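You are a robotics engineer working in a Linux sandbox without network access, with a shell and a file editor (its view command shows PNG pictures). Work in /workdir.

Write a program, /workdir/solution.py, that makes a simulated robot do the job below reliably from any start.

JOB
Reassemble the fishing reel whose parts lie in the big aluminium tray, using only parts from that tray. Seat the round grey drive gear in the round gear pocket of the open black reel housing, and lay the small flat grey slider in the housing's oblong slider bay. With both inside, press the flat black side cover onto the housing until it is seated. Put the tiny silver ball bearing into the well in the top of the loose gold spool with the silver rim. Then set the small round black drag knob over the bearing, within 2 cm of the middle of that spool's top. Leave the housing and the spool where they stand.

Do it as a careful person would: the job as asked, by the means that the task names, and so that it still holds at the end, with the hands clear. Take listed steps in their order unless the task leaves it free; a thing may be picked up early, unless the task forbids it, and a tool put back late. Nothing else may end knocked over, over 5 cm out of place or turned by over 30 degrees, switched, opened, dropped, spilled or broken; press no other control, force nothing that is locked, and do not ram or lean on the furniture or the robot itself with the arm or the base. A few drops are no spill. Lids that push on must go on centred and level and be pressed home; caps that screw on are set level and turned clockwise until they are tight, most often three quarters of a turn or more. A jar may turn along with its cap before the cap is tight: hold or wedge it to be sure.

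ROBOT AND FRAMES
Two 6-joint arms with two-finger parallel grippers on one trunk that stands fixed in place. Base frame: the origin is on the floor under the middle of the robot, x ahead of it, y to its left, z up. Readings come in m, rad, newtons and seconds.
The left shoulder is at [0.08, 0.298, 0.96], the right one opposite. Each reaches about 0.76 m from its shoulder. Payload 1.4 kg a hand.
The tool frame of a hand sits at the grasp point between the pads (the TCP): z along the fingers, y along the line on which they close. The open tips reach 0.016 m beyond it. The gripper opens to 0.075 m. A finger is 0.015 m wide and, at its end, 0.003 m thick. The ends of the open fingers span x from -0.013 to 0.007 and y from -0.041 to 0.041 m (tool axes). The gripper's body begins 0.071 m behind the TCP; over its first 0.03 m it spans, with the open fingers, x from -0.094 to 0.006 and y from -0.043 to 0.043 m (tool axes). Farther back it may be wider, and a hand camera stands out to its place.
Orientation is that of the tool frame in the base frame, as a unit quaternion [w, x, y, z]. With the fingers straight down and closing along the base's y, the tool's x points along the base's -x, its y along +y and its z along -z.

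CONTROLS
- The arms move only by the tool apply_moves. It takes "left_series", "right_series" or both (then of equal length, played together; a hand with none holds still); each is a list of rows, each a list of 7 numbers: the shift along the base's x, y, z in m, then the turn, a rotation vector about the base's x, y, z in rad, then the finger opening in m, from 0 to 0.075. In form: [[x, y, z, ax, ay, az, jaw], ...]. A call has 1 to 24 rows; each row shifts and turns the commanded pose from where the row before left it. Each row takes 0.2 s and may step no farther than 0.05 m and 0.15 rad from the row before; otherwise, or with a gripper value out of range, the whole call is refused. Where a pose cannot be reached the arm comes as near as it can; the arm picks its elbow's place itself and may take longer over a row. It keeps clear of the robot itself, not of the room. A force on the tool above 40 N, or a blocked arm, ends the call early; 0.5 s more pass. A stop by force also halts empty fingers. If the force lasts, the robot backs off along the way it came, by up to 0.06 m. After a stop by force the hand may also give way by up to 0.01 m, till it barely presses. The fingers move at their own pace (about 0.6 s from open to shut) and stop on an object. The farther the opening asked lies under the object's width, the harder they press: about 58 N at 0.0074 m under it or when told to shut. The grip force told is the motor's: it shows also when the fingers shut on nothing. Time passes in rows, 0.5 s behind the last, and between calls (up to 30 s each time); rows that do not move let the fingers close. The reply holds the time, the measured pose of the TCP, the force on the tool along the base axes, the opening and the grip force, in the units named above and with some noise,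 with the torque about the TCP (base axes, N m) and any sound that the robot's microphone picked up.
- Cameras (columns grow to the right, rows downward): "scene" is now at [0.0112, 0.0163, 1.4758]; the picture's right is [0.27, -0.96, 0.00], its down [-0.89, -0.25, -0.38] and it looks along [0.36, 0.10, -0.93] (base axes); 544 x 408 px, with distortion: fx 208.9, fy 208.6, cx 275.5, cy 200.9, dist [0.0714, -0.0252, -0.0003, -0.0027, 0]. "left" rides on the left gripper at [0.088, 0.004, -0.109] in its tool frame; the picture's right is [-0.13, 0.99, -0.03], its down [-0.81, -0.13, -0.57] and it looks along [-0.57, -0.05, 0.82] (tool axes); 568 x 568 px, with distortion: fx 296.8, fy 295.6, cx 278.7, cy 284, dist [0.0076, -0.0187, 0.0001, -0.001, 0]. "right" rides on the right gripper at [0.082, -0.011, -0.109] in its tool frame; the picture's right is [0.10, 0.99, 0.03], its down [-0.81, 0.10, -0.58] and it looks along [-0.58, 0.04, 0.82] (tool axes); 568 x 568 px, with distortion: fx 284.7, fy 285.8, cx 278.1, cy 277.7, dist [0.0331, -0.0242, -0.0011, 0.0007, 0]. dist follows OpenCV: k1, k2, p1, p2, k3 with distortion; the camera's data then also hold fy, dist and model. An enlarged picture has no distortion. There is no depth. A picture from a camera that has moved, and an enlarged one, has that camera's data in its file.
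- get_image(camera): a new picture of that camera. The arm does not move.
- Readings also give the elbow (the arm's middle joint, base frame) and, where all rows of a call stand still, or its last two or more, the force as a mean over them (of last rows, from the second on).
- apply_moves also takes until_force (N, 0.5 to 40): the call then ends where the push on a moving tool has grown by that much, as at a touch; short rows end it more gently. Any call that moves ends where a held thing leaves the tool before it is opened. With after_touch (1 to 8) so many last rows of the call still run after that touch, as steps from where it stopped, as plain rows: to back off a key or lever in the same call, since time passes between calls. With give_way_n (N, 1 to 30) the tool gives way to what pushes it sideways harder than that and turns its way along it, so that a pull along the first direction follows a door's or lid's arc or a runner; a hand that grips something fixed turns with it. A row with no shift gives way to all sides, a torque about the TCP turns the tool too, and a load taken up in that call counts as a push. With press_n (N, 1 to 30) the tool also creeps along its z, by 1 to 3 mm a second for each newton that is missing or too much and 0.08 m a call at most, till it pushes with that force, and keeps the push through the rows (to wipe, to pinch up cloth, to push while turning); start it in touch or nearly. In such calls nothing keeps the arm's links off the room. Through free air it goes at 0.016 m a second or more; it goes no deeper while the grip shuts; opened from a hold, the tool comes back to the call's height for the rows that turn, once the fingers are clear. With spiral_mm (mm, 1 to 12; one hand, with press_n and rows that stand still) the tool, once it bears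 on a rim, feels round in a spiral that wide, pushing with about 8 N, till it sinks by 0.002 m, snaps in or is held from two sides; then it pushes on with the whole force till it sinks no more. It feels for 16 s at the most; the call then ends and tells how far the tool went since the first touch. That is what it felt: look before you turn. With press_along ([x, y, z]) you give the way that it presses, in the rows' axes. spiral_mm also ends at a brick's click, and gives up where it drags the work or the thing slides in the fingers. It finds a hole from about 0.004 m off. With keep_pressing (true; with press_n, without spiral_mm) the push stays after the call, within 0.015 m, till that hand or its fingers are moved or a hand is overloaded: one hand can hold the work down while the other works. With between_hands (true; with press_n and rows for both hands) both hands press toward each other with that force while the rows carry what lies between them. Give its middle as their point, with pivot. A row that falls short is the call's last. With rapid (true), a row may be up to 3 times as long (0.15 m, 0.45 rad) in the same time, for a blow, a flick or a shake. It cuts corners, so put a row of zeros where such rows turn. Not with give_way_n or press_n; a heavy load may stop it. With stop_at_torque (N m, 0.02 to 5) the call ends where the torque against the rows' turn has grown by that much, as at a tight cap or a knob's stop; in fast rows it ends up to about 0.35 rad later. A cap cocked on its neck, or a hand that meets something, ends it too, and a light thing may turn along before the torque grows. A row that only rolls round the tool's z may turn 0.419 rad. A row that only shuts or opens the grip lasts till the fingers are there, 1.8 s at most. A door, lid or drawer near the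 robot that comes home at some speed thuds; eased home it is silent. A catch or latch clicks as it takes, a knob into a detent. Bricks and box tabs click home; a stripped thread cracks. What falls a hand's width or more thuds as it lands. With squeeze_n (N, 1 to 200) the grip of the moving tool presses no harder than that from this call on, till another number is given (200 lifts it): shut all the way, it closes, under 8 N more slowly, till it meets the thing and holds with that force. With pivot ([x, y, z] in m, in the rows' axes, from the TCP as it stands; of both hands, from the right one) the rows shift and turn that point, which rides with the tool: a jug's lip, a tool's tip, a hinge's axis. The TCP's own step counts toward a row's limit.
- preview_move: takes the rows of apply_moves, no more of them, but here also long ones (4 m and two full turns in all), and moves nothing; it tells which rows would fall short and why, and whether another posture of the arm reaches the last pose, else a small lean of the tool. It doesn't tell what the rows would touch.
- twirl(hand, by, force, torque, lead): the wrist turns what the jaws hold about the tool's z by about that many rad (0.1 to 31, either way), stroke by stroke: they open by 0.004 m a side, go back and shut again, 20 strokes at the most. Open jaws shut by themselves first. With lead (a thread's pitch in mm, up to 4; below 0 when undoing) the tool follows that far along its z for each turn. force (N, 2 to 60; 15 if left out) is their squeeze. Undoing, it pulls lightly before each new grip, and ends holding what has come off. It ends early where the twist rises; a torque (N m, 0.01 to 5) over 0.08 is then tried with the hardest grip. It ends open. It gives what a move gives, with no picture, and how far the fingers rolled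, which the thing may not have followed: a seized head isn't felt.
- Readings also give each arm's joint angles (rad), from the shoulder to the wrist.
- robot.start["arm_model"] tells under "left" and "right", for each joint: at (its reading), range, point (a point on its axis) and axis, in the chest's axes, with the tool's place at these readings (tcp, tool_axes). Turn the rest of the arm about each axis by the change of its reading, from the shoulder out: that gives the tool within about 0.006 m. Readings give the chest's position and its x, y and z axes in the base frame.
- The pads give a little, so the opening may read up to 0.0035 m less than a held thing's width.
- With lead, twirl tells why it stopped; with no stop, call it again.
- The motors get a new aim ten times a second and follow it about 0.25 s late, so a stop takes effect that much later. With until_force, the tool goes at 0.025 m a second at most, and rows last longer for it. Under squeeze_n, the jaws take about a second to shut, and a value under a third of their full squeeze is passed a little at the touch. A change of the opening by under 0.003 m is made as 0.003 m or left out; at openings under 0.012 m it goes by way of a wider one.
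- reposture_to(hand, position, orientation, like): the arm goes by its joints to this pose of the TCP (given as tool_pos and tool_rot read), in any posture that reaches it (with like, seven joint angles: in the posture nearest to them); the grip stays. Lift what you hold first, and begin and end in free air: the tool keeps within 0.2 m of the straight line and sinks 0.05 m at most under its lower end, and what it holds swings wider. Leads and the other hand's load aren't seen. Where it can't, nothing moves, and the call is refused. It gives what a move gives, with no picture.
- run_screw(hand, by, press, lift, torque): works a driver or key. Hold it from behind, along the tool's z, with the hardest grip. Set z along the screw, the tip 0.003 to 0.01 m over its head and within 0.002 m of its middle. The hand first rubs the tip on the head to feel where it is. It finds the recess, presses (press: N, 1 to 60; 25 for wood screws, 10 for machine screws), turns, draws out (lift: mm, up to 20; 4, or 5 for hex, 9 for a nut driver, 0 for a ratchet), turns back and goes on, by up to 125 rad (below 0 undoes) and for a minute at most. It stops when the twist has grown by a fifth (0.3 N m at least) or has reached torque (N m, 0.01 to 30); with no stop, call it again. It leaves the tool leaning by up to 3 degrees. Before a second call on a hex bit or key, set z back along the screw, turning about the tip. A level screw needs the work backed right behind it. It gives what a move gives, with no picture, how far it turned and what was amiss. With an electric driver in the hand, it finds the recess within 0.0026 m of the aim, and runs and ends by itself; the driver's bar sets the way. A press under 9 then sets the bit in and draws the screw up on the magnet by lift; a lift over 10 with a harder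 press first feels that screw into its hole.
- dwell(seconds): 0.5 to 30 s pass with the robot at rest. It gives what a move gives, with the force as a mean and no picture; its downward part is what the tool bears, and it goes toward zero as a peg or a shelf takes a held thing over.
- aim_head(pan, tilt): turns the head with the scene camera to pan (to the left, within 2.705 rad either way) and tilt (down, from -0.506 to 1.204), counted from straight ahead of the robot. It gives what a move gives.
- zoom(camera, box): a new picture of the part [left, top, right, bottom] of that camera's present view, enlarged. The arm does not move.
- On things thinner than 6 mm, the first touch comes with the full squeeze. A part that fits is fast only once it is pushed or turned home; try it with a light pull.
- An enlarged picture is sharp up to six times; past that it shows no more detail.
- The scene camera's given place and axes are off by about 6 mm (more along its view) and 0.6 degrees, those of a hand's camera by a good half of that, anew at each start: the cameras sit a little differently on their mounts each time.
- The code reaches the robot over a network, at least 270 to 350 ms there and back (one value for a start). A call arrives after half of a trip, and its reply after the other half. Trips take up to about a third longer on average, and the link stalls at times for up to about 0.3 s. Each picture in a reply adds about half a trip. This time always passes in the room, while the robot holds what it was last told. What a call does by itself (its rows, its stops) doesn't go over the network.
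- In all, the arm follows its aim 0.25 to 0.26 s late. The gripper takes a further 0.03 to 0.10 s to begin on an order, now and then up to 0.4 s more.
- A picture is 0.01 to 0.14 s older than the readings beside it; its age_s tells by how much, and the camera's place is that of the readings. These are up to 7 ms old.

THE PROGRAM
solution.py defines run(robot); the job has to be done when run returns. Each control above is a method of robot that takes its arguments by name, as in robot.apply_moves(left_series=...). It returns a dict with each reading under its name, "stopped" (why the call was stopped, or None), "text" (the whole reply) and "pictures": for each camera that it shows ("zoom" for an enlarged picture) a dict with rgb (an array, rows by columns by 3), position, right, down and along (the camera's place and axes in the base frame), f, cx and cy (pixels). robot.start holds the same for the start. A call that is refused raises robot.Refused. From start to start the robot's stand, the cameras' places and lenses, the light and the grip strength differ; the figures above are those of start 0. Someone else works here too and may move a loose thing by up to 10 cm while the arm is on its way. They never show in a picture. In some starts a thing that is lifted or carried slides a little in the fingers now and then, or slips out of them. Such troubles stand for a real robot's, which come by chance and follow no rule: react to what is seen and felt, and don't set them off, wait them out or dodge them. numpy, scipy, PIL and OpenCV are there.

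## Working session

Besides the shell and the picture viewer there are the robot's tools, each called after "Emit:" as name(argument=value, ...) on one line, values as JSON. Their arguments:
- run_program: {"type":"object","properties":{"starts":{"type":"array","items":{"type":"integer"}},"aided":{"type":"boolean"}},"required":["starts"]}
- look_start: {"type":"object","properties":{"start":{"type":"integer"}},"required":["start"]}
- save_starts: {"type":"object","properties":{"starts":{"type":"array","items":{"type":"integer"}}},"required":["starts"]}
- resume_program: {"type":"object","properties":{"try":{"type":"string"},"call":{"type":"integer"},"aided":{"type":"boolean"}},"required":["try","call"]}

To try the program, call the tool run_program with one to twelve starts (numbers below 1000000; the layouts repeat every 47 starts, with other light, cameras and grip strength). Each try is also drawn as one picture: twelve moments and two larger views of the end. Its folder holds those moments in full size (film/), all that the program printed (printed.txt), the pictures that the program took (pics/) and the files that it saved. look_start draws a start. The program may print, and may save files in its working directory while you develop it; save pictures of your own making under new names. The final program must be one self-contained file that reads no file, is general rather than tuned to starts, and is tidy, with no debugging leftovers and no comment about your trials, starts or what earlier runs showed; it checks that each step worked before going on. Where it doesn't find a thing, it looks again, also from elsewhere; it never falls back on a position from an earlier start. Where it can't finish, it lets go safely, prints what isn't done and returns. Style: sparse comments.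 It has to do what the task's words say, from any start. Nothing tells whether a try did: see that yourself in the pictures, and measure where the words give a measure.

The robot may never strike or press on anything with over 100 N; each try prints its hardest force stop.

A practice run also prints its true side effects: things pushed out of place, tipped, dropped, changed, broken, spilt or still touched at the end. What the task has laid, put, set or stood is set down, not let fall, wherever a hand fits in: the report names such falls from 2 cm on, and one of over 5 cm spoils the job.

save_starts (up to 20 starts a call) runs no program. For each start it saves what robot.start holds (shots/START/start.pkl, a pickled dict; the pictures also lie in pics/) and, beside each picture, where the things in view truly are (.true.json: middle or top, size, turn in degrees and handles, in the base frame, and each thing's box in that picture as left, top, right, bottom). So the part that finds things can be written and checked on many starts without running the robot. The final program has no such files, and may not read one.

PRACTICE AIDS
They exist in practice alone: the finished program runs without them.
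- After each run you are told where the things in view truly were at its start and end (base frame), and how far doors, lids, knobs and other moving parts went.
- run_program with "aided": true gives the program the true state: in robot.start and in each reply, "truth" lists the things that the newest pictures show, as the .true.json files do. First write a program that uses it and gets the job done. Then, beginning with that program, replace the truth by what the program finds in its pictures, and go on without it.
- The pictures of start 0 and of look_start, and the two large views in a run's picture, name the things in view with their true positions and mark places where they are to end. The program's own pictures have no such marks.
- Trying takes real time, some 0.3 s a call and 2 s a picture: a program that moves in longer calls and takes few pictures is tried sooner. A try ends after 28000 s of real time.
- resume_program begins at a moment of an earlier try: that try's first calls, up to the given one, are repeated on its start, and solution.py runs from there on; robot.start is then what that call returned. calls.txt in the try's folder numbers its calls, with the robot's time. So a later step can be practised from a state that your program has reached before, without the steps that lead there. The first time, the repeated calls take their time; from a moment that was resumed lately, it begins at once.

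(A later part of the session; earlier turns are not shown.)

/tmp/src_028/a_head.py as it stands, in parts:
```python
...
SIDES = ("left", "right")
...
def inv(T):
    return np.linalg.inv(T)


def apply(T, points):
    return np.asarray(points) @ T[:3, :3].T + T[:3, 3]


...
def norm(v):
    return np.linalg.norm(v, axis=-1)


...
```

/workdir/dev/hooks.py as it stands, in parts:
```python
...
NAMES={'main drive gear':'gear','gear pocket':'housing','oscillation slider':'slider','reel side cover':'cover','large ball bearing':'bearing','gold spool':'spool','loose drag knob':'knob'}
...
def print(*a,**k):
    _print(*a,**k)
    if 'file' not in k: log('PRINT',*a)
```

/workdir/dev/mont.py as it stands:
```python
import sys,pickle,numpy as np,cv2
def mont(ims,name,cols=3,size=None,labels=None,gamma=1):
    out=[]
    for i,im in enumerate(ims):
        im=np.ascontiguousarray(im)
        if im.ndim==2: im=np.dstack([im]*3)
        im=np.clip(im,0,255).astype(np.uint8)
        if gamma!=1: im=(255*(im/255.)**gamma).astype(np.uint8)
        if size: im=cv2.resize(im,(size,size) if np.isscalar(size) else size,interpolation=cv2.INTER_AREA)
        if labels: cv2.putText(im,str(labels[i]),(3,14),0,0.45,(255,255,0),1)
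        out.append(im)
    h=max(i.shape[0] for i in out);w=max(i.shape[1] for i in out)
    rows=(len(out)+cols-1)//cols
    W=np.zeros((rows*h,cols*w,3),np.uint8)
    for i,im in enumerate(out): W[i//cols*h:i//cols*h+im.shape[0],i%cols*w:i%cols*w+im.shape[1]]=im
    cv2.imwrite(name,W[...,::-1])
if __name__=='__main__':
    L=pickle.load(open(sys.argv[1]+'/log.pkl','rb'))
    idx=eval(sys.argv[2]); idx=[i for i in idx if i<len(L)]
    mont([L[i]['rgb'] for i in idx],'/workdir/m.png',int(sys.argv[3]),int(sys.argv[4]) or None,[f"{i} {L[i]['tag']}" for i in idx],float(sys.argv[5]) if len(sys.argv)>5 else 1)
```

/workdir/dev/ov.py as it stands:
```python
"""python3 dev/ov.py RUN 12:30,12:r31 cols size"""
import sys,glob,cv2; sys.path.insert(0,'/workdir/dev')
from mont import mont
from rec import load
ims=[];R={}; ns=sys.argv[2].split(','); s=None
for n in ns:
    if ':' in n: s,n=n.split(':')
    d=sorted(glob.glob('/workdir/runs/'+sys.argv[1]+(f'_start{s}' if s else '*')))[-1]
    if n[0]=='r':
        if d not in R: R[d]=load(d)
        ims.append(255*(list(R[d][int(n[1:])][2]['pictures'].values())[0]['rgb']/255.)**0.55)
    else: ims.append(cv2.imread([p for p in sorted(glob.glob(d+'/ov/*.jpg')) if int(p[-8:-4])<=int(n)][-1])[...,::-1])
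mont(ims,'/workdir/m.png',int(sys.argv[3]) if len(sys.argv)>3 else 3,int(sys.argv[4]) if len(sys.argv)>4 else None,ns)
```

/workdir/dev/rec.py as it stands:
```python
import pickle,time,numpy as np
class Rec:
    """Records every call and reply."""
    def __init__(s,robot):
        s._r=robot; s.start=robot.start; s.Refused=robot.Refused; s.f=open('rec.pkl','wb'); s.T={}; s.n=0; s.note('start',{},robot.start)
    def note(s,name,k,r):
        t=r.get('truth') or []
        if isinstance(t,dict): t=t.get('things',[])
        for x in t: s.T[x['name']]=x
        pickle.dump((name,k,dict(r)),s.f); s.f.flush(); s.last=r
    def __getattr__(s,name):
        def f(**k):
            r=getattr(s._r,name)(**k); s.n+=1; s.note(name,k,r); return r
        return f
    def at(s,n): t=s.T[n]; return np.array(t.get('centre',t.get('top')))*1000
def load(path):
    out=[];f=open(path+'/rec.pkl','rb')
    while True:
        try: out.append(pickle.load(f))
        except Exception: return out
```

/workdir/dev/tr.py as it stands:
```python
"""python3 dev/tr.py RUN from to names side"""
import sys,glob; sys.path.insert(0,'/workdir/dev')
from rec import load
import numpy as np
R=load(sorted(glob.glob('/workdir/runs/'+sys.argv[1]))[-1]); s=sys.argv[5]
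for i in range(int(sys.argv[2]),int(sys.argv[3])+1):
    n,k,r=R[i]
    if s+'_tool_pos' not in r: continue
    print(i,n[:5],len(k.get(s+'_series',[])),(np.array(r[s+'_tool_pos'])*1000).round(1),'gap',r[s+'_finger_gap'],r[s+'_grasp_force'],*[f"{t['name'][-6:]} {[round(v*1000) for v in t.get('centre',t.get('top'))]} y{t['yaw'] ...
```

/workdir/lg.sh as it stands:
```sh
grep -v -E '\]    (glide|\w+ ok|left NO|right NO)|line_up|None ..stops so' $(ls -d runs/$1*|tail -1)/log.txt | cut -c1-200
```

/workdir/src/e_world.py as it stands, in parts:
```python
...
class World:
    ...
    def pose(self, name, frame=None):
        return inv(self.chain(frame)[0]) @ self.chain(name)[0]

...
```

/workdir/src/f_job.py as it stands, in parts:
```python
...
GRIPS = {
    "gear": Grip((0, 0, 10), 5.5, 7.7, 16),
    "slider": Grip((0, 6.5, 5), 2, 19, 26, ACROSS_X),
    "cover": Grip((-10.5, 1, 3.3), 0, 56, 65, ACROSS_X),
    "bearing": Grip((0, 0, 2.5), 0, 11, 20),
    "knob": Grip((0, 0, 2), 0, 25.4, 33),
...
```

View /workdir/m.png

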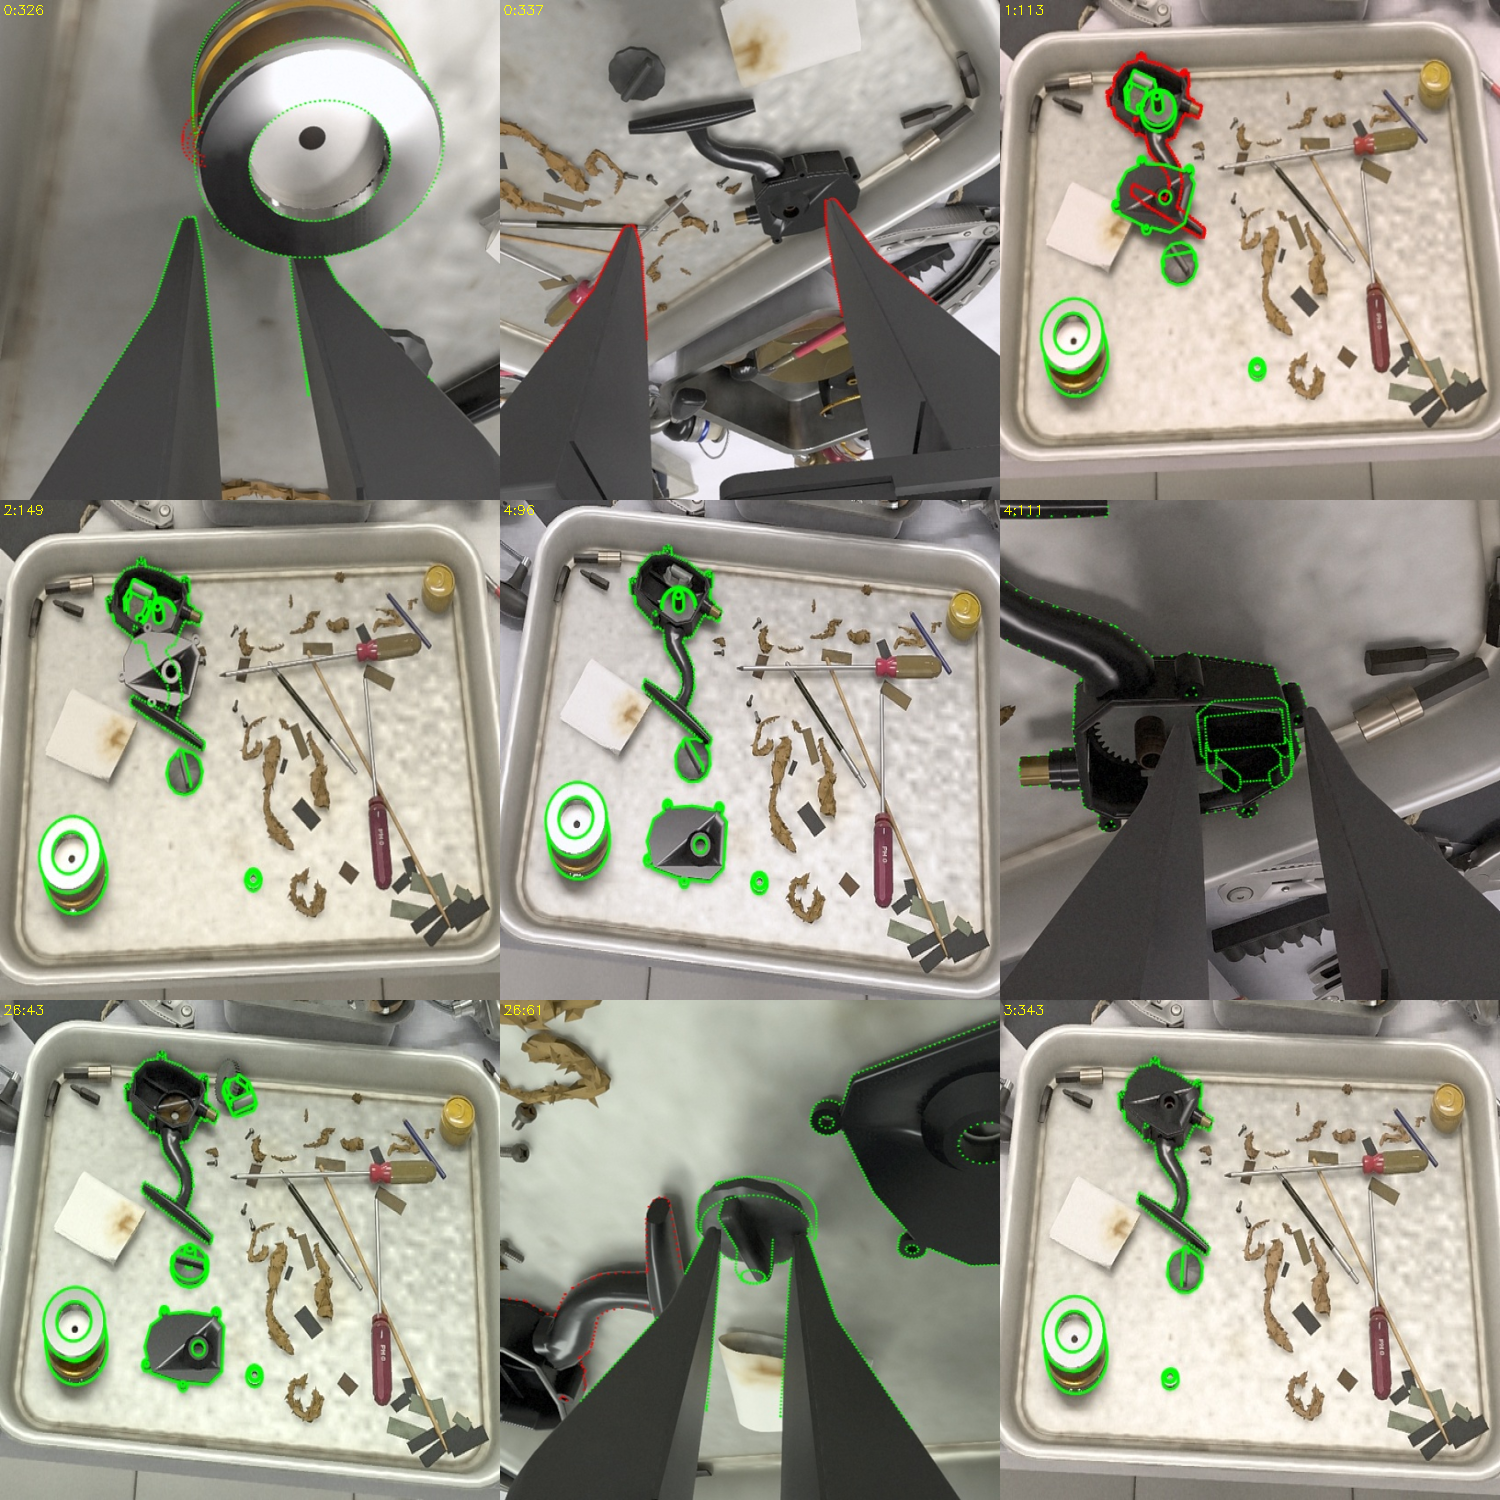

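```bash
cd /workdir && grep -E '^\[(113|337|172|178|187|126)\].*(housing|left|right|cover) (ok|NO|MOVED)' runs/029_start[012]/log.txt | cut -c10-130; sh lg.sh 029_start0 | awk -F'[][]' '$2>=161 && $2<=215' | sed -E 's/ +/ /g' | cut -c1-170 | head -50; python3 dev/tr.py 029_start0 168 200 'side cover,reel housing' left | cut -c1-250
```

```text
start0/log.txt:[113]    left NO sc 0.40 sh 0.38 d [ 0.  -0.  -0.1  0.1 -0.2 -0.2]
start0/log.txt:[113]    housing ok sc 0.91 sh 0.57 d [-0.7 -0.   0.2  0.1  0.   0.1]
start0/log.txt:[172]    left ok sc 0.87 sh 0.29 d [ 0.1  0.  -0.  -0.  -0.1  0. ]
start0/log.txt:[172]    housing ok sc 0.88 sh 0.39 d [-0.  -0.5 -0.3  0.2 -0.1 -0. ]
start0/log.txt:[172]    cover ok sc 0.91 sh 0.66 d [-0.   0.1 -0.1  0.1 -0.   0. ]
start0/log.txt:[178]    left ok sc 0.71 sh 0.30 d [-0.  -0.   0.  -0.1 -0.2 -0.1]
start0/log.txt:[178]    housing MOVED sc 0.56 sh 0.76 d [ 6.4  0.9  2.2 -1.6 -0.4 -2.6]
start0/log.txt:[178]    cover ok sc 0.69 sh 0.62 d [ 0.1 -0.  -0.  -0.1  0.1  0.1]
start0/log.txt:[337]    left NO sc 0.52 sh 0.33 d [-5.6 -2.2 -1.6  0.3 -0.1 -0.2]
start1/log.txt:[113]    housing NO sc 0.47 sh 1.00 d [ 0.  -0.   0.3 -0.2 -0.1 -0. ]
start1/log.txt:[113]    housing NO sc 0.47 sh 1.00 d [ 0.   0.   1.7 -0.3 -0.2 -0. ]
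start1/log.txt:[113]    housing NO sc 0.47 sh 1.00 d [ 0.   0.  -1.  -0.1 -0.  -0. ]
start1/log.txt:[113]    cover ok sc 0.57 sh 1.00 d [-0.   0.   9.  -0.5 -2.1 -0. ]
start1/log.txt:[126]    right NO sc 0.53 sh 0.41 d [ 2.2 -5.6  3.2  0.4 -0.1  0.2]
start2/log.txt:[113]    left ok sc 0.81 sh 0.34 d [ 0.1  0.  -0.   0.  -0.   0. ]
start2/log.txt:[113]    housing ok sc 0.91 sh 0.54 d [ 0.4  0.2 -0.2  0.1 -0.  -0. ]
start2/log.txt:[126]    housing ok sc 0.83 sh 1.00 d [ 0.1  0.2 -0.  -0.1  0.  -0.3]
start2/log.txt:[126]    cover ok sc 0.82 sh 1.00 d [ 0.  -0.3  0.7  0.2  0.1  0. ]
start2/log.txt:[172]    left NO sc 0.39 sh 0.36 d [-5.2  0.7  3.4 -0.1 -0.4 -0.4]
start2/log.txt:[178]    left NO sc 0.45 sh 0.36 d [-5.2  0.6  3.4 -0.1 -0.5 -0.5]
start2/log.txt:[187]    left NO sc 0.41 sh 0.36 d [-5.   0.7  3.1 -0.2 -0.4 -0.4]
[161] R True housing gear at [0.8 0. 3.3] mid [ 0.9 -0. 11.7] yaw 154.5 tilt 1.2 | true mid [ 0. 0. 10.6] yaw -138 tilt 0 base [473. 143. 765.4] -112.0
[161] R True housing slider at [-18. 1.6 7.4] mid [-18.4 2.1 11.6] yaw -4.2 tilt 1.6 | true mid [-17.8 1.4 11.6] yaw -1 tilt 0 base [473. 143. 765.4] -112.0
[161] R False housing cover at [ 2. 1.1 19.2] mid [-8.9 4. 24.6] yaw 0.3 tilt 0.9 | true mid [-9.5 4.8 21.6] yaw 0 tilt 1 base [473. 143. 765.4] -112.0
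[161] plan cover t=671
[161] plan 1.3 left housing [0. 0.] [ 20. -20.7 -21. ]
[161] pick cover t=672
[161] bring left t=672
[165] S spot in tool [13.8 1.3 49.7] tips 38.0 gap 65.0
[167] S spot in tool [10.3 -1.7 37.6] tips 25.4 gap 65.0
[170] S spot in tool [ 4.6 -0.9 24. ] tips 10.7 gap 65.0
[172] S spot in tool [ 2.2 1.5 12.5] tips -0.9 gap 65.0
[174] housing NO sc 0.45 sh 0.39 d [ 1.1 -0.1 0.2 -0.4 0.1 0.3]
[174] S spot in tool [ 1. -0.1 11.8] tips -2.0 gap 55.3
[176] housing NO sc -0.03 sh 0.45 d [-0.4 -0.4 0.4 0. -0. 0.2]
[176] S spot in tool [ 1.1 -0. 11.6] tips -2.1 gap 55.3
[176] place cover t=736
[178] housing MOVED sc 0.56 sh 0.76 d [ 6.4 0.9 2.2 -1.6 -0.4 -2.6]
[178] S cover at [-5.2 -3.6 25.5] mid [-16.1 -1.2 31.2] yaw 2.3 tilt 0.7 | true mid [-11.8 4.8 22.6] yaw 0 tilt 0 base [469. 143. 774.4] -113.0
[183] housing MOVED sc 0.78 sh 0.75 d [-0.1 -0.2 3.6 0.4 -0.1 -0.8]
[183] S cover at [-0.9 -0.6 21.1] mid [-11.7 2.2 26.6] yaw 0.8 tilt 0.3 | true mid [-11.1 4.8 21.6] yaw 0 tilt 1 base [470. 138. 772.4] -115.0
[186] S cover at [-0.4 -0.2 24. ] mid [-11.2 2.6 29.6] yaw -0.2 tilt 0.5 | true mid [-10.2 5. 21.6] yaw 1 tilt 1 base [470. 137. 775.4] -116.0
[188] S cover at [ 0.4 2.6 17.2] mid [-10.5 5.4 22.7] yaw 0.4 tilt 0.1 | true mid [-10.1 5.2 21.6] yaw 0 tilt 1 base [473. 135. 768.4] -115.0
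[192] S cover at [-0.7 -0.3 22.9] mid [-11.4 2.6 28.5] yaw -0.2 tilt 0.1 | true mid [-11.1 4.6 21.6] yaw 1 tilt 1 base [471. 136. 774.4] -116.0
[194] housing MOVED sc 0.83 sh 0.73 d [-0.4 -4.7 -2.3 0. 0.7 -0.4]
[194] S cover at [ 1. 4.5 15. ] mid [-9.8 7.3 20.5] yaw 0.2 tilt 0.4 | true mid [-10.2 5. 21.6] yaw 1 tilt 1 base [469. 136. 765.4] -116.0
[198] S cover at [-0.5 -0.3 22.8] mid [-11.3 2.6 28.3] yaw -0.3 tilt 0.5 | true mid [-10.2 5. 21.6] yaw 0 tilt 1 base [465. 138. 773.4] -116.0
[200] knob NO sc 0.48 sh 1.00 d [-1. 0. -1.4 0.3 0.2 -0.2]
[200] S cover at [ 0.3 2.4 17. ] mid [-10.5 5.2 22.6] yaw 0.2 tilt 0.3 | true mid [-10.2 5. 21.6] yaw 1 tilt 2 base [465. 137. 766.4] -116.0
[204] S cover at [-1. -1.2 22. ] mid [-11.8 1.6 27.5] yaw 0.2 tilt 0.3 | true mid [-10.2 5. 21.6] yaw 0 tilt 2 base [462. 138. 771.4] -116.0
[207] S cover at [-1.1 -0.6 23.4] mid [-11.8 2.3 29. ] yaw -0.3 tilt 0.1 | true mid [-10.2 5. 22.6] yaw 0 tilt 2 base [463. 138. 772.4] -116.0
[214] S cover at [-1. -1.8 22.2] mid [-11.8 1. 27.7] yaw 0.4 tilt 0.4 | true mid [-11.6 5.5 21.6] yaw 1 tilt 2 base [461. 136. 772.4] -116.0
168 apply 7 [474.4 148.1 813.2] gap 0.065 0.1 ousing [450, 137, 774] y-112 t0  cover [481, 150, 787] y-112 t1
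169 apply 5 [474.8 148.  813.9] gap 0.065 0.1 ousing [450, 137, 774] y-112 t0  cover [481, 150, 787] y-112 t1
171 apply 8 [474.8 145.5 801.6] gap 0.065 0.1 ousing [450, 137, 774] y-112 t0  cover [481, 150, 787] y-112 t1
173 apply 8 [474.2 145.3 800.3] gap 0.0553 21.5 ousing [449, 134, 774] y-112 t0  cover [480, 149, 787] y-112 t1
175 apply 6 [472.5 146.5 811.2] gap 0.0553 21.7 ousing [446, 135, 784] y-112 t1  cover [478, 150, 797] y-112 t2
177 apply 5 [472.8 150.5 810.7] gap 0.0553 22.1 ousing [446, 137, 783] y-113 t1  cover [478, 152, 797] y-113 t0
179 apply 7 [471.5 143.1 807.2] gap 0.0553 21.7 ousing [446, 134, 781] y-115 t0  cover [478, 147, 794] y-115 t2
180 apply 5 [473.4 144.1 808.9] gap 0.0553 22.2 ousing [446, 133, 782] y-115 t0  cover [478, 145, 795] y-115 t1
181 apply 5 [472.9 143.2 808.5] gap 0.0553 21.7 ousing [446, 132, 782] y-115 t0  cover [478, 145, 795] y-115 t1
182 apply 5 [473.6 143.3 808.5] gap 0.0553 22.3 ousing [448, 133, 781] y-115 t0  cover [479, 146, 794] y-115 t1
184 apply 5 [472.2 141.3 811.3] gap 0.0553 22.0 ousing [446, 132, 784] y-116 t0  cover [478, 144, 797] y-116 t1
185 apply 5 [473.6 141.6 811.3] gap 0.0553 22.2 ousing [447, 132, 784] y-116 t0  cover [479, 144, 797] y-115 t1
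187 apply 7 [475.5 139.6 803.7] gap 0.0553 22.3 ousing [450, 130, 777] y-115 t0  cover [482, 142, 790] y-115 t1
189 apply 6 [476.1 139.8 810. ] gap 0.0553 22.8 ousing [449, 130, 783] y-115 t0  cover [481, 142, 796] y-115 t1
190 apply 5 [475.7 142.2 811.4] gap 0.0553 22.1 ousing [449, 131, 784] y-116 t0  cover [481, 143, 797] y-116 t1
191 apply 5 [474.6 142.5 810.4] gap 0.0553 22.6 ousing [448, 131, 783] y-116 t0  cover [480, 144, 796] y-115 t1
193 apply 7 [472.4 139.8 800.2] gap 0.0553 21.6 ousing [447, 131, 774] y-116 t0  cover [478, 143, 787] y-115 t1
195 apply 6 [471.8 140.7 804. ] gap 0.0553 21.6 ousing [445, 131, 777] y-116 t0  cover [477, 144, 790] y-115 t2
196 apply 6 [470.  143.3 810.1] gap 0.0553 22.2 ousing [443, 133, 783] y-116 t0  cover [475, 145, 796] y-116 t1
197 apply 5 [469.4 144.2 808.6] gap 0.0553 22.6 ousing [442, 133, 782] y-116 t0  cover [474, 145, 795] y-116 t1
199 apply 7 [468.1 141.1 801.1] gap 0.0553 22.0 ousing [442, 132, 775] y-116 t1  cover [474, 144, 788] y-115 t2
```

```bash
cd /workdir && python3 dev/tr.py 029_start1 75 82 'side cover' left; sh lg.sh 029_start1 | awk -F'[][]' '$2>=74 && $2<=81' | cut -c1-150; for d in runs/02[0-9]*; do n=$(grep -c 'place cover' $d/log.txt 2>/dev/null); [ "$n" != 0 ] && echo -n "${d#runs/}:$n "; done; echo; grep -h 'MOVED' runs/02[4-8]*/log.txt | awk '{print $2}' | sort | uniq -c
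```

```text
75 apply 5 [406.1  55.  779.3] gap 0.0651 0.1  cover [408, 50, 758] y-88 t0
77 apply 8 [404.   54.8 769.5] gap 0.0651 0.1  cover [408, 50, 758] y-88 t0
79 apply 8 [404.2  54.7 769.5] gap 0.0551 21.6  cover [408, 51, 758] y-87 t0
81 apply 8 [405.5  55.3 797.5] gap 0.0359 0.1  cover [409, 57, 758] y-94 t0
82 apply 3 [406.   55.8 797.6] gap 0.0 0.1  cover [409, 57, 758] y-94 t0
[76] S spot in tool [ 6.1 -0.5 22.6] tips 9.9 gap 65.1
[78]    knob NO sc 0.45 sh 1.00 d [-0.4 -0.3 -0.4  0.   0.2  0.1]
[78] S spot in tool [ 1.6 -0.9 14.4] tips 0.7 gap 65.1
[80]    knob NO sc 0.47 sh 0.99 d [ 0.1 -0.2 -0.1 -0.   0.1  0.1]
[80] S spot in tool [ 1.8  0.1 14.3] tips 0.6 gap 55.1
[81] !! stopped in row 5 (left hand): the held thing left the tool; the commanded pose is now the measured one [] gap 35.9
[81] PRINT Setback: stopped in row 5 (left hand): the held thing left the tool; the commanded pose is now the measured one.
[81] let_go t=366
024_start4:1 025_start5:1 026_start1:1 026_start5:1 027_start12:1 027_start7:1 028_start11:1 028_start12:1 028_start16:1 028_start21:1 028_start26:4 028_start9:1 029_start0:2 029_start1:1 029_start2:1 029_start3:2 
      1 bearing
      7 cover
      2 gear
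     10 housing
      3 knob
      5 slider
      1 spool
```

```bash
cd /workdir && cat > dev/slide.py <<'E'
"""in-hand motion of held parts from truth"""
import sys; sys.path.insert(0,'/workdir')
from dev.core import *
for d in sorted(x for a in sys.argv[1:] for x in glob.glob('/workdir/runs/'+a+'*')):
    R=load(d); out=[]; held=None
    for i,(n,k,r) in enumerate(R):
        if n!='apply_moves': continue
        s=[x for x in SIDES if x+'_series' in k][0]; w,x,y,z=r[s+'_tool_rot']; H=pose(np.array(r[s+'_tool_pos'])*1000,Rotation.from_quat([x,y,z,w]).as_rotvec())
        T={NAMES[t['name']]:apply(inv(H),np.array(t['centre'])*1000) for t in r.get('truth',[]) if NAMES.get(t['name']) in GRIPS}
        if 'squeeze_n' in k and T and r[s+'_finger_gap']>0.002: held=min(T,key=lambda q:norm(T[q])); last=T[held]; out.append(held[:2])
        if k[s+'_series'][0][6]>0: held=None
        if held in T:
            if norm(T[held]-last)>2.6: out.append(f'<{i}:{(T[held]-last).round().astype(int)}>')
            last=T[held]
    print(d[14:],*out)
E
python3 dev/slide.py 024 025 026 027 028 029 | sed -E 's/ +/ /g' | cut -c1-330
```

```text
024_start4 ge <27:[ 2 -2 0]> <31:[0 3 0]> sl <70:[ 1 -3 -3]> <74:[0 3 0]> co <101:[ 2 -2 -1]> <111:[0 3 0]>
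025_start5 ge sl co be
026_start1 ge sl <64:[-3 0 -1]> co <97:[-3 1 -1]> <99:[-1 3 0]> be <151:[ 1 1 -2]> kn kn kn kn
026_start5 ge sl co be kn
027_start11
027_start12 ge <43:[ 3 -3 -1]> <45:[0 3 0]> <52:[ 1 -3 1]> <56:[0 3 0]> ge <107:[ 0 -3 -1]> <111:[1 4 0]> <118:[ 0 3 -1]> <123:[ 1 -3 1]> sl <147:[11 -2 -4]> co <185:[ 8 -6 -1]> be <230:[-3 -4 -2]> <232:[ 0 3 -1]>
027_start16
027_start21
027_start26
027_start3 ge <26:[ 7 -7 0]> <32:[1 3 1]> ge <74:[-1 2 -1]> sl <112:[ -4 -11 1]> sl <140:[ 3 0 -1]> sl <184:[ 1 3 -1]>
027_start7 ge <27:[ 5 -2 0]> <30:[0 3 0]> <34:[ 0 -4 0]> sl <63:[-2 -2 2]> co be kn
027_start9 ge <26:[ 6 -5 -2]> <30:[-1 3 0]>
028_start11 ge <29:[ 5 -5 0]> <36:[ 0 -3 1]> sl <71:[ 0 -4 -4]> <73:[-1 3 -1]> <74:[ 0 -3 1]> <78:[0 3 0]> co <102:[ 11 -11 -2]> <111:[ 0 -4 0]> <112:[0 4 0]> be <162:[-3 -5 -2]> kn
028_start12 ge <26:[ 4 -3 -1]> sl <71:[14 -3 -4]> co <97:[ 7 -5 -2]> <102:[1 3 0]> be <143:[-4 -4 -1]> kn <178:[-1 -3 -2]>
028_start16 ge <44:[-1 3 0]> sl co <104:[ 4 -4 -1]> <108:[-1 3 -1]> be <153:[ 0 -4 -1]> kn
028_start21 ge <36:[1 3 0]> ge <70:[ 1 -2 1]> <72:[1 3 1]> <75:[ 0 -3 1]> sl <101:[ 2 -4 -3]> <104:[1 3 0]> co <134:[0 3 0]> be <175:[-2 -2 -1]> kn
028_start26 ge <27:[ 2 -3 0]> sl sl <97:[ 7 -1 -1]> co <122:[37 -8 4]> <123:[-65 20 35]> <124:[ 6 0 11]> <125:[15 1 25]> co co co
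028_start9 ge <30:[ 7 -7 -1]> <33:[1 3 0]> <38:[ 0 -3 -1]> ge sl <113:[-1 10 -3]> <116:[-1 3 -1]> co <139:[ 3 -5 -1]> <143:[0 3 0]> <150:[ 0 -3 1]> be <197:[-3 -5 -1]> kn
029_start0 ge <26:[ 1 -3 1]> ge <30:[-3 5 -2]> <33:[ 1 -2 -1]> <34:[-2 2 0]> ge <60:[ 5 -3 -2]> <65:[0 3 0]> <74:[ 1 -3 1]> sl <101:[ 0 -3 0]> sl co <153:[ 3 -4 -1]> co <179:[-1 3 0]> <180:[ 1 -3 1]> <205:[-1 3 0]> <224:[ 0 -3 0]> <225:[0 3 0]> <238:[0 3 0]> <260:[ 1 -3 0]> be <309:[ 0 -3 -1]>
029_start1 ge sl <54:[-3 -1 0]> co <81:[ 8 5 27]> <83:[ 5 0 14]> <84:[ 7 -1 26]> <85:[-206 -2 172]> co ge <219:[ 0 -3 -6]> <222:[1 0 4]>
029_start2 ge <29:[ 2 -4 0]> ge <58:[-3 -1 0]> <60:[0 3 0]> sl <89:[ 2 -4 -2]> sl <116:[ 1 -4 -1]> co <141:[ 4 -3 -2]>
029_start26 ge <35:[ 1 -3 0]> kn kn kn kn kn
029_start3 ge <26:[ 6 -6 0]> ge <64:[1 1 2]> <66:[-2 -3 -2]> <68:[0 4 0]> sl <104:[2 2 1]> <107:[-3 -8 1]> kn <133:[11 5 23]> <135:[ 51 -81 -17]> <137:[-8 1 -7]> co <161:[ 3 -3 -1]> co <188:[ 0 3 -1]> <189:[ 1 -4 0]> <199:[0 3 0]> <200:[ 0 -3 0]> <201:[0 3 0]> <217:[0 3 0]> <223:[ 0 -3 -1]> be be <366:[ 9 -2 1]> kn kn <424:[0 3 
029_start4 ge ge <60:[ 0 3 -1]> sl <88:[ 0 -3 -2]>
```

```bash
cd /workdir && grep -E '(gear|slider|cover|bearing|knob) MOVED' runs/02[4-8]*/log.txt | sed -E 's/ +/ /g; s/runs.//; s/.log.txt//' | cut -c1-120; echo; for d in runs/02[6-9]*; do awk -v d=$d '/\] place /{p=$3} /\] (release|let_go)/{p=""} p!="" && $2==p && $3=="ok" {s=$0; sub(/.* d \[/,"",s); sub(/\]/,"",s); split(s,a," "); if (a[1]^2+a[2]^2+a[3]^2>1.5 || a[4]^2+a[5]^2+a[6]^2>16) print substr(d,6),$1,$2,$5,s}' $d/log.txt; done | sed -E 's/ +/ /g' | head -30
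```

```text
024_start4:[109] cover MOVED sc 0.65 sh 0.92 chi 0 d [ 0.2 -0.8 -0.6 2.8 0.8 0.8]
025_start5:[155] cover MOVED sc 0.83 sh 0.62 chi 6 d [-2.5 -1.1 7.1 2.3 0.2 0.3]
025_start5:[159] cover MOVED sc 0.88 sh 0.58 chi 2 d [ 3.9 -0.9 -2.5 -1. 0. 0.1]
026_start1:[71] slider MOVED sc 0.48 sh 0.69 d [-0. 1. 0.2 -4.1 0.4 -0.2]
026_start1:[282] knob MOVED sc 0.52 sh 0.74 d [ 0.5 -0.5 1.7 -6.3 7.5 10.4]
026_start5:[188] knob MOVED sc 0.53 sh 0.74 d [-1.7 -1.5 7.2 -9.6 11.8 27. ]
027_start12:[91] gear MOVED sc 0.78 sh 0.50 d [-0.1 2.8 0.5 4.7 7.3 -2.5]
027_start21:[74] bearing MOVED sc 0.65 sh 1.00 d [ 1.8 -0.5 -0.1 -0.1 -0.1 0.2]
027_start3:[58] gear MOVED sc 0.65 sh 0.42 d [-2.1 3.4 -0. 0.8 9.9 -0.9]
027_start3:[151] slider MOVED sc 0.65 sh 0.54 d [ 0.5 -13.8 0.6 15.7 -8.9 4.7]
027_start3:[155] knob MOVED sc 0.67 sh 0.98 d [-2.3 -4.4 -0. -0.1 -0.2 1.6]
027_start3:[167] slider MOVED sc 0.75 sh 0.66 d [-1.2 -2.5 -3.7 14.6 4.1 -4.1]
027_start3:[199] slider MOVED sc 0.57 sh 0.78 d [ -6.4 -6. -0. 2.9 -9.4 -29.9]
027_start9:[40] cover MOVED sc 0.85 sh 0.91 d [-2.3 1.4 1.6 0.3 0.1 -0.1]
028_start26:[94] slider MOVED sc 0.68 sh 0.42 d [-0.4 -5.5 3.8 1. -0.7 -3.3]
028_start26:[169] cover MOVED sc 0.84 sh 0.84 d [-1.3 0.2 4.1 3.1 3.1 0.3]
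028_start26:[216] cover MOVED sc 0.61 sh 0.82 d [-0.1 0.5 0.7 4.6 0.7 0.2]
028_start26:[245] cover MOVED sc 0.63 sh 0.81 d [-0.2 0. 1.3 5.1 1.4 1.4]

026_start5 [29] gear 0.57 -1.4 -0.2 0.7 0.2 -1. -0. 
026_start5 [32] gear 0.54 -1.1 -0.1 0.6 -0. -0.7 0.1
026_start5 [191] knob 0.46 0.6 -0. -1.6 -0.4 1.4 -1.2
027_start12 [44] gear 0.44 -1.3 -0. 0.5 0.1 -0.7 0. 
027_start3 [27] gear 0.61 -1.3 -0.1 0.6 0.4 -0.4 -0.1
027_start7 [28] gear 0.48 -0.4 -0. -1.3 0.7 -0.8 -0.5
028_start26 [28] gear 0.58 -1.3 -0. 0.5 -0.2 -0.4 -0.2
029_start1 [220] gear 0.75 -1.1 0.5 0.8 0.1 0.2 -0.3
029_start4 [56] gear 0.64 -1.2 0.9 1.1 0.2 0.4 0.4
029_start4 [59] gear 0.70 -1. 0.8 1.1 0.2 0.3 0.2
```

```bash
cd /workdir && sh lg.sh 028_start26 | awk -F'[][]' '$2>=88 && $2<=99' | sed -E 's/ +/ /g'| cut -c1-150;  python3 dev/tr.py 028_start26 89 98 'oscillation' left; python3 dev/ov.py 028 26:92,26:94,26:119,26:121 4 420; cp m.png m1.png; python3 dev/ov.py 029 1:80,2:172,2:178,1:126 4 420; python3 -c "
import cv2,numpy as np
cv2.imwrite('m.png',np.vstack([cv2.imread('m1.png'),cv2.imread('m.png')]))"
```

```text
[88] S spot in tool [13.3 -0.7 36.4] tips 26.8 gap 26.0
[90] S spot in tool [ 5.3 1. 21. ] tips 9.5 gap 26.0
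[92] housing NO sc 0.44 sh 0.25 d [ 0.2 0.1 0.1 0. -0.1 -0.2]
[92] knob NO sc 0.41 sh 0.78 d [ 0. 0. -0.1 0.1 -0. 0. ]
[92] S spot in tool [ 3.2 0.1 15. ] tips 3.2 gap 26.0
[94] housing NO sc 0.36 sh 0.28 d [ 0.4 -0. 0. -0. -0.1 -0.4]
[94] knob NO sc 0.44 sh 0.71 d [ 0. -0. -0.1 -0. 0. 0.1]
[94] slider MOVED sc 0.68 sh 0.42 d [-0.4 -5.5 3.8 1. -0.7 -3.3]
[94] S spot in tool [-3.1 -0.1 13.6] tips -1.2 gap 16.8
[96] S spot in tool [-3.3 -0.2 13.7] tips -1.1 gap 16.8
[96] place slider t=470
[98] S slider at [-17. 4. 29.5] mid [-16.7 3.6 33.7] yaw -179.8 tilt 0.4 | true mid [-16.6 6.3 31.6] yaw -179 tilt 1 base [554. -2. 757.4] -121.0
89 apply 7 [424.3  18.6 785.8] gap 0.026 0.1 slider [435, 29, 762] y115 t0
91 apply 7 [424.6  19.7 779.2] gap 0.026 0.1 slider [435, 29, 762] y115 t0
93 apply 8 [424.2  20.9 777.1] gap 0.0168 21.8 slider [442, 33, 762] y112 t1
95 apply 8 [424.2  20.4 803.6] gap 0.0168 21.8 slider [442, 33, 787] y112 t2
97 apply 17 [552.9  14.5 807.1] gap 0.0168 21.2 slider [568, 9, 789] y60 t1
```

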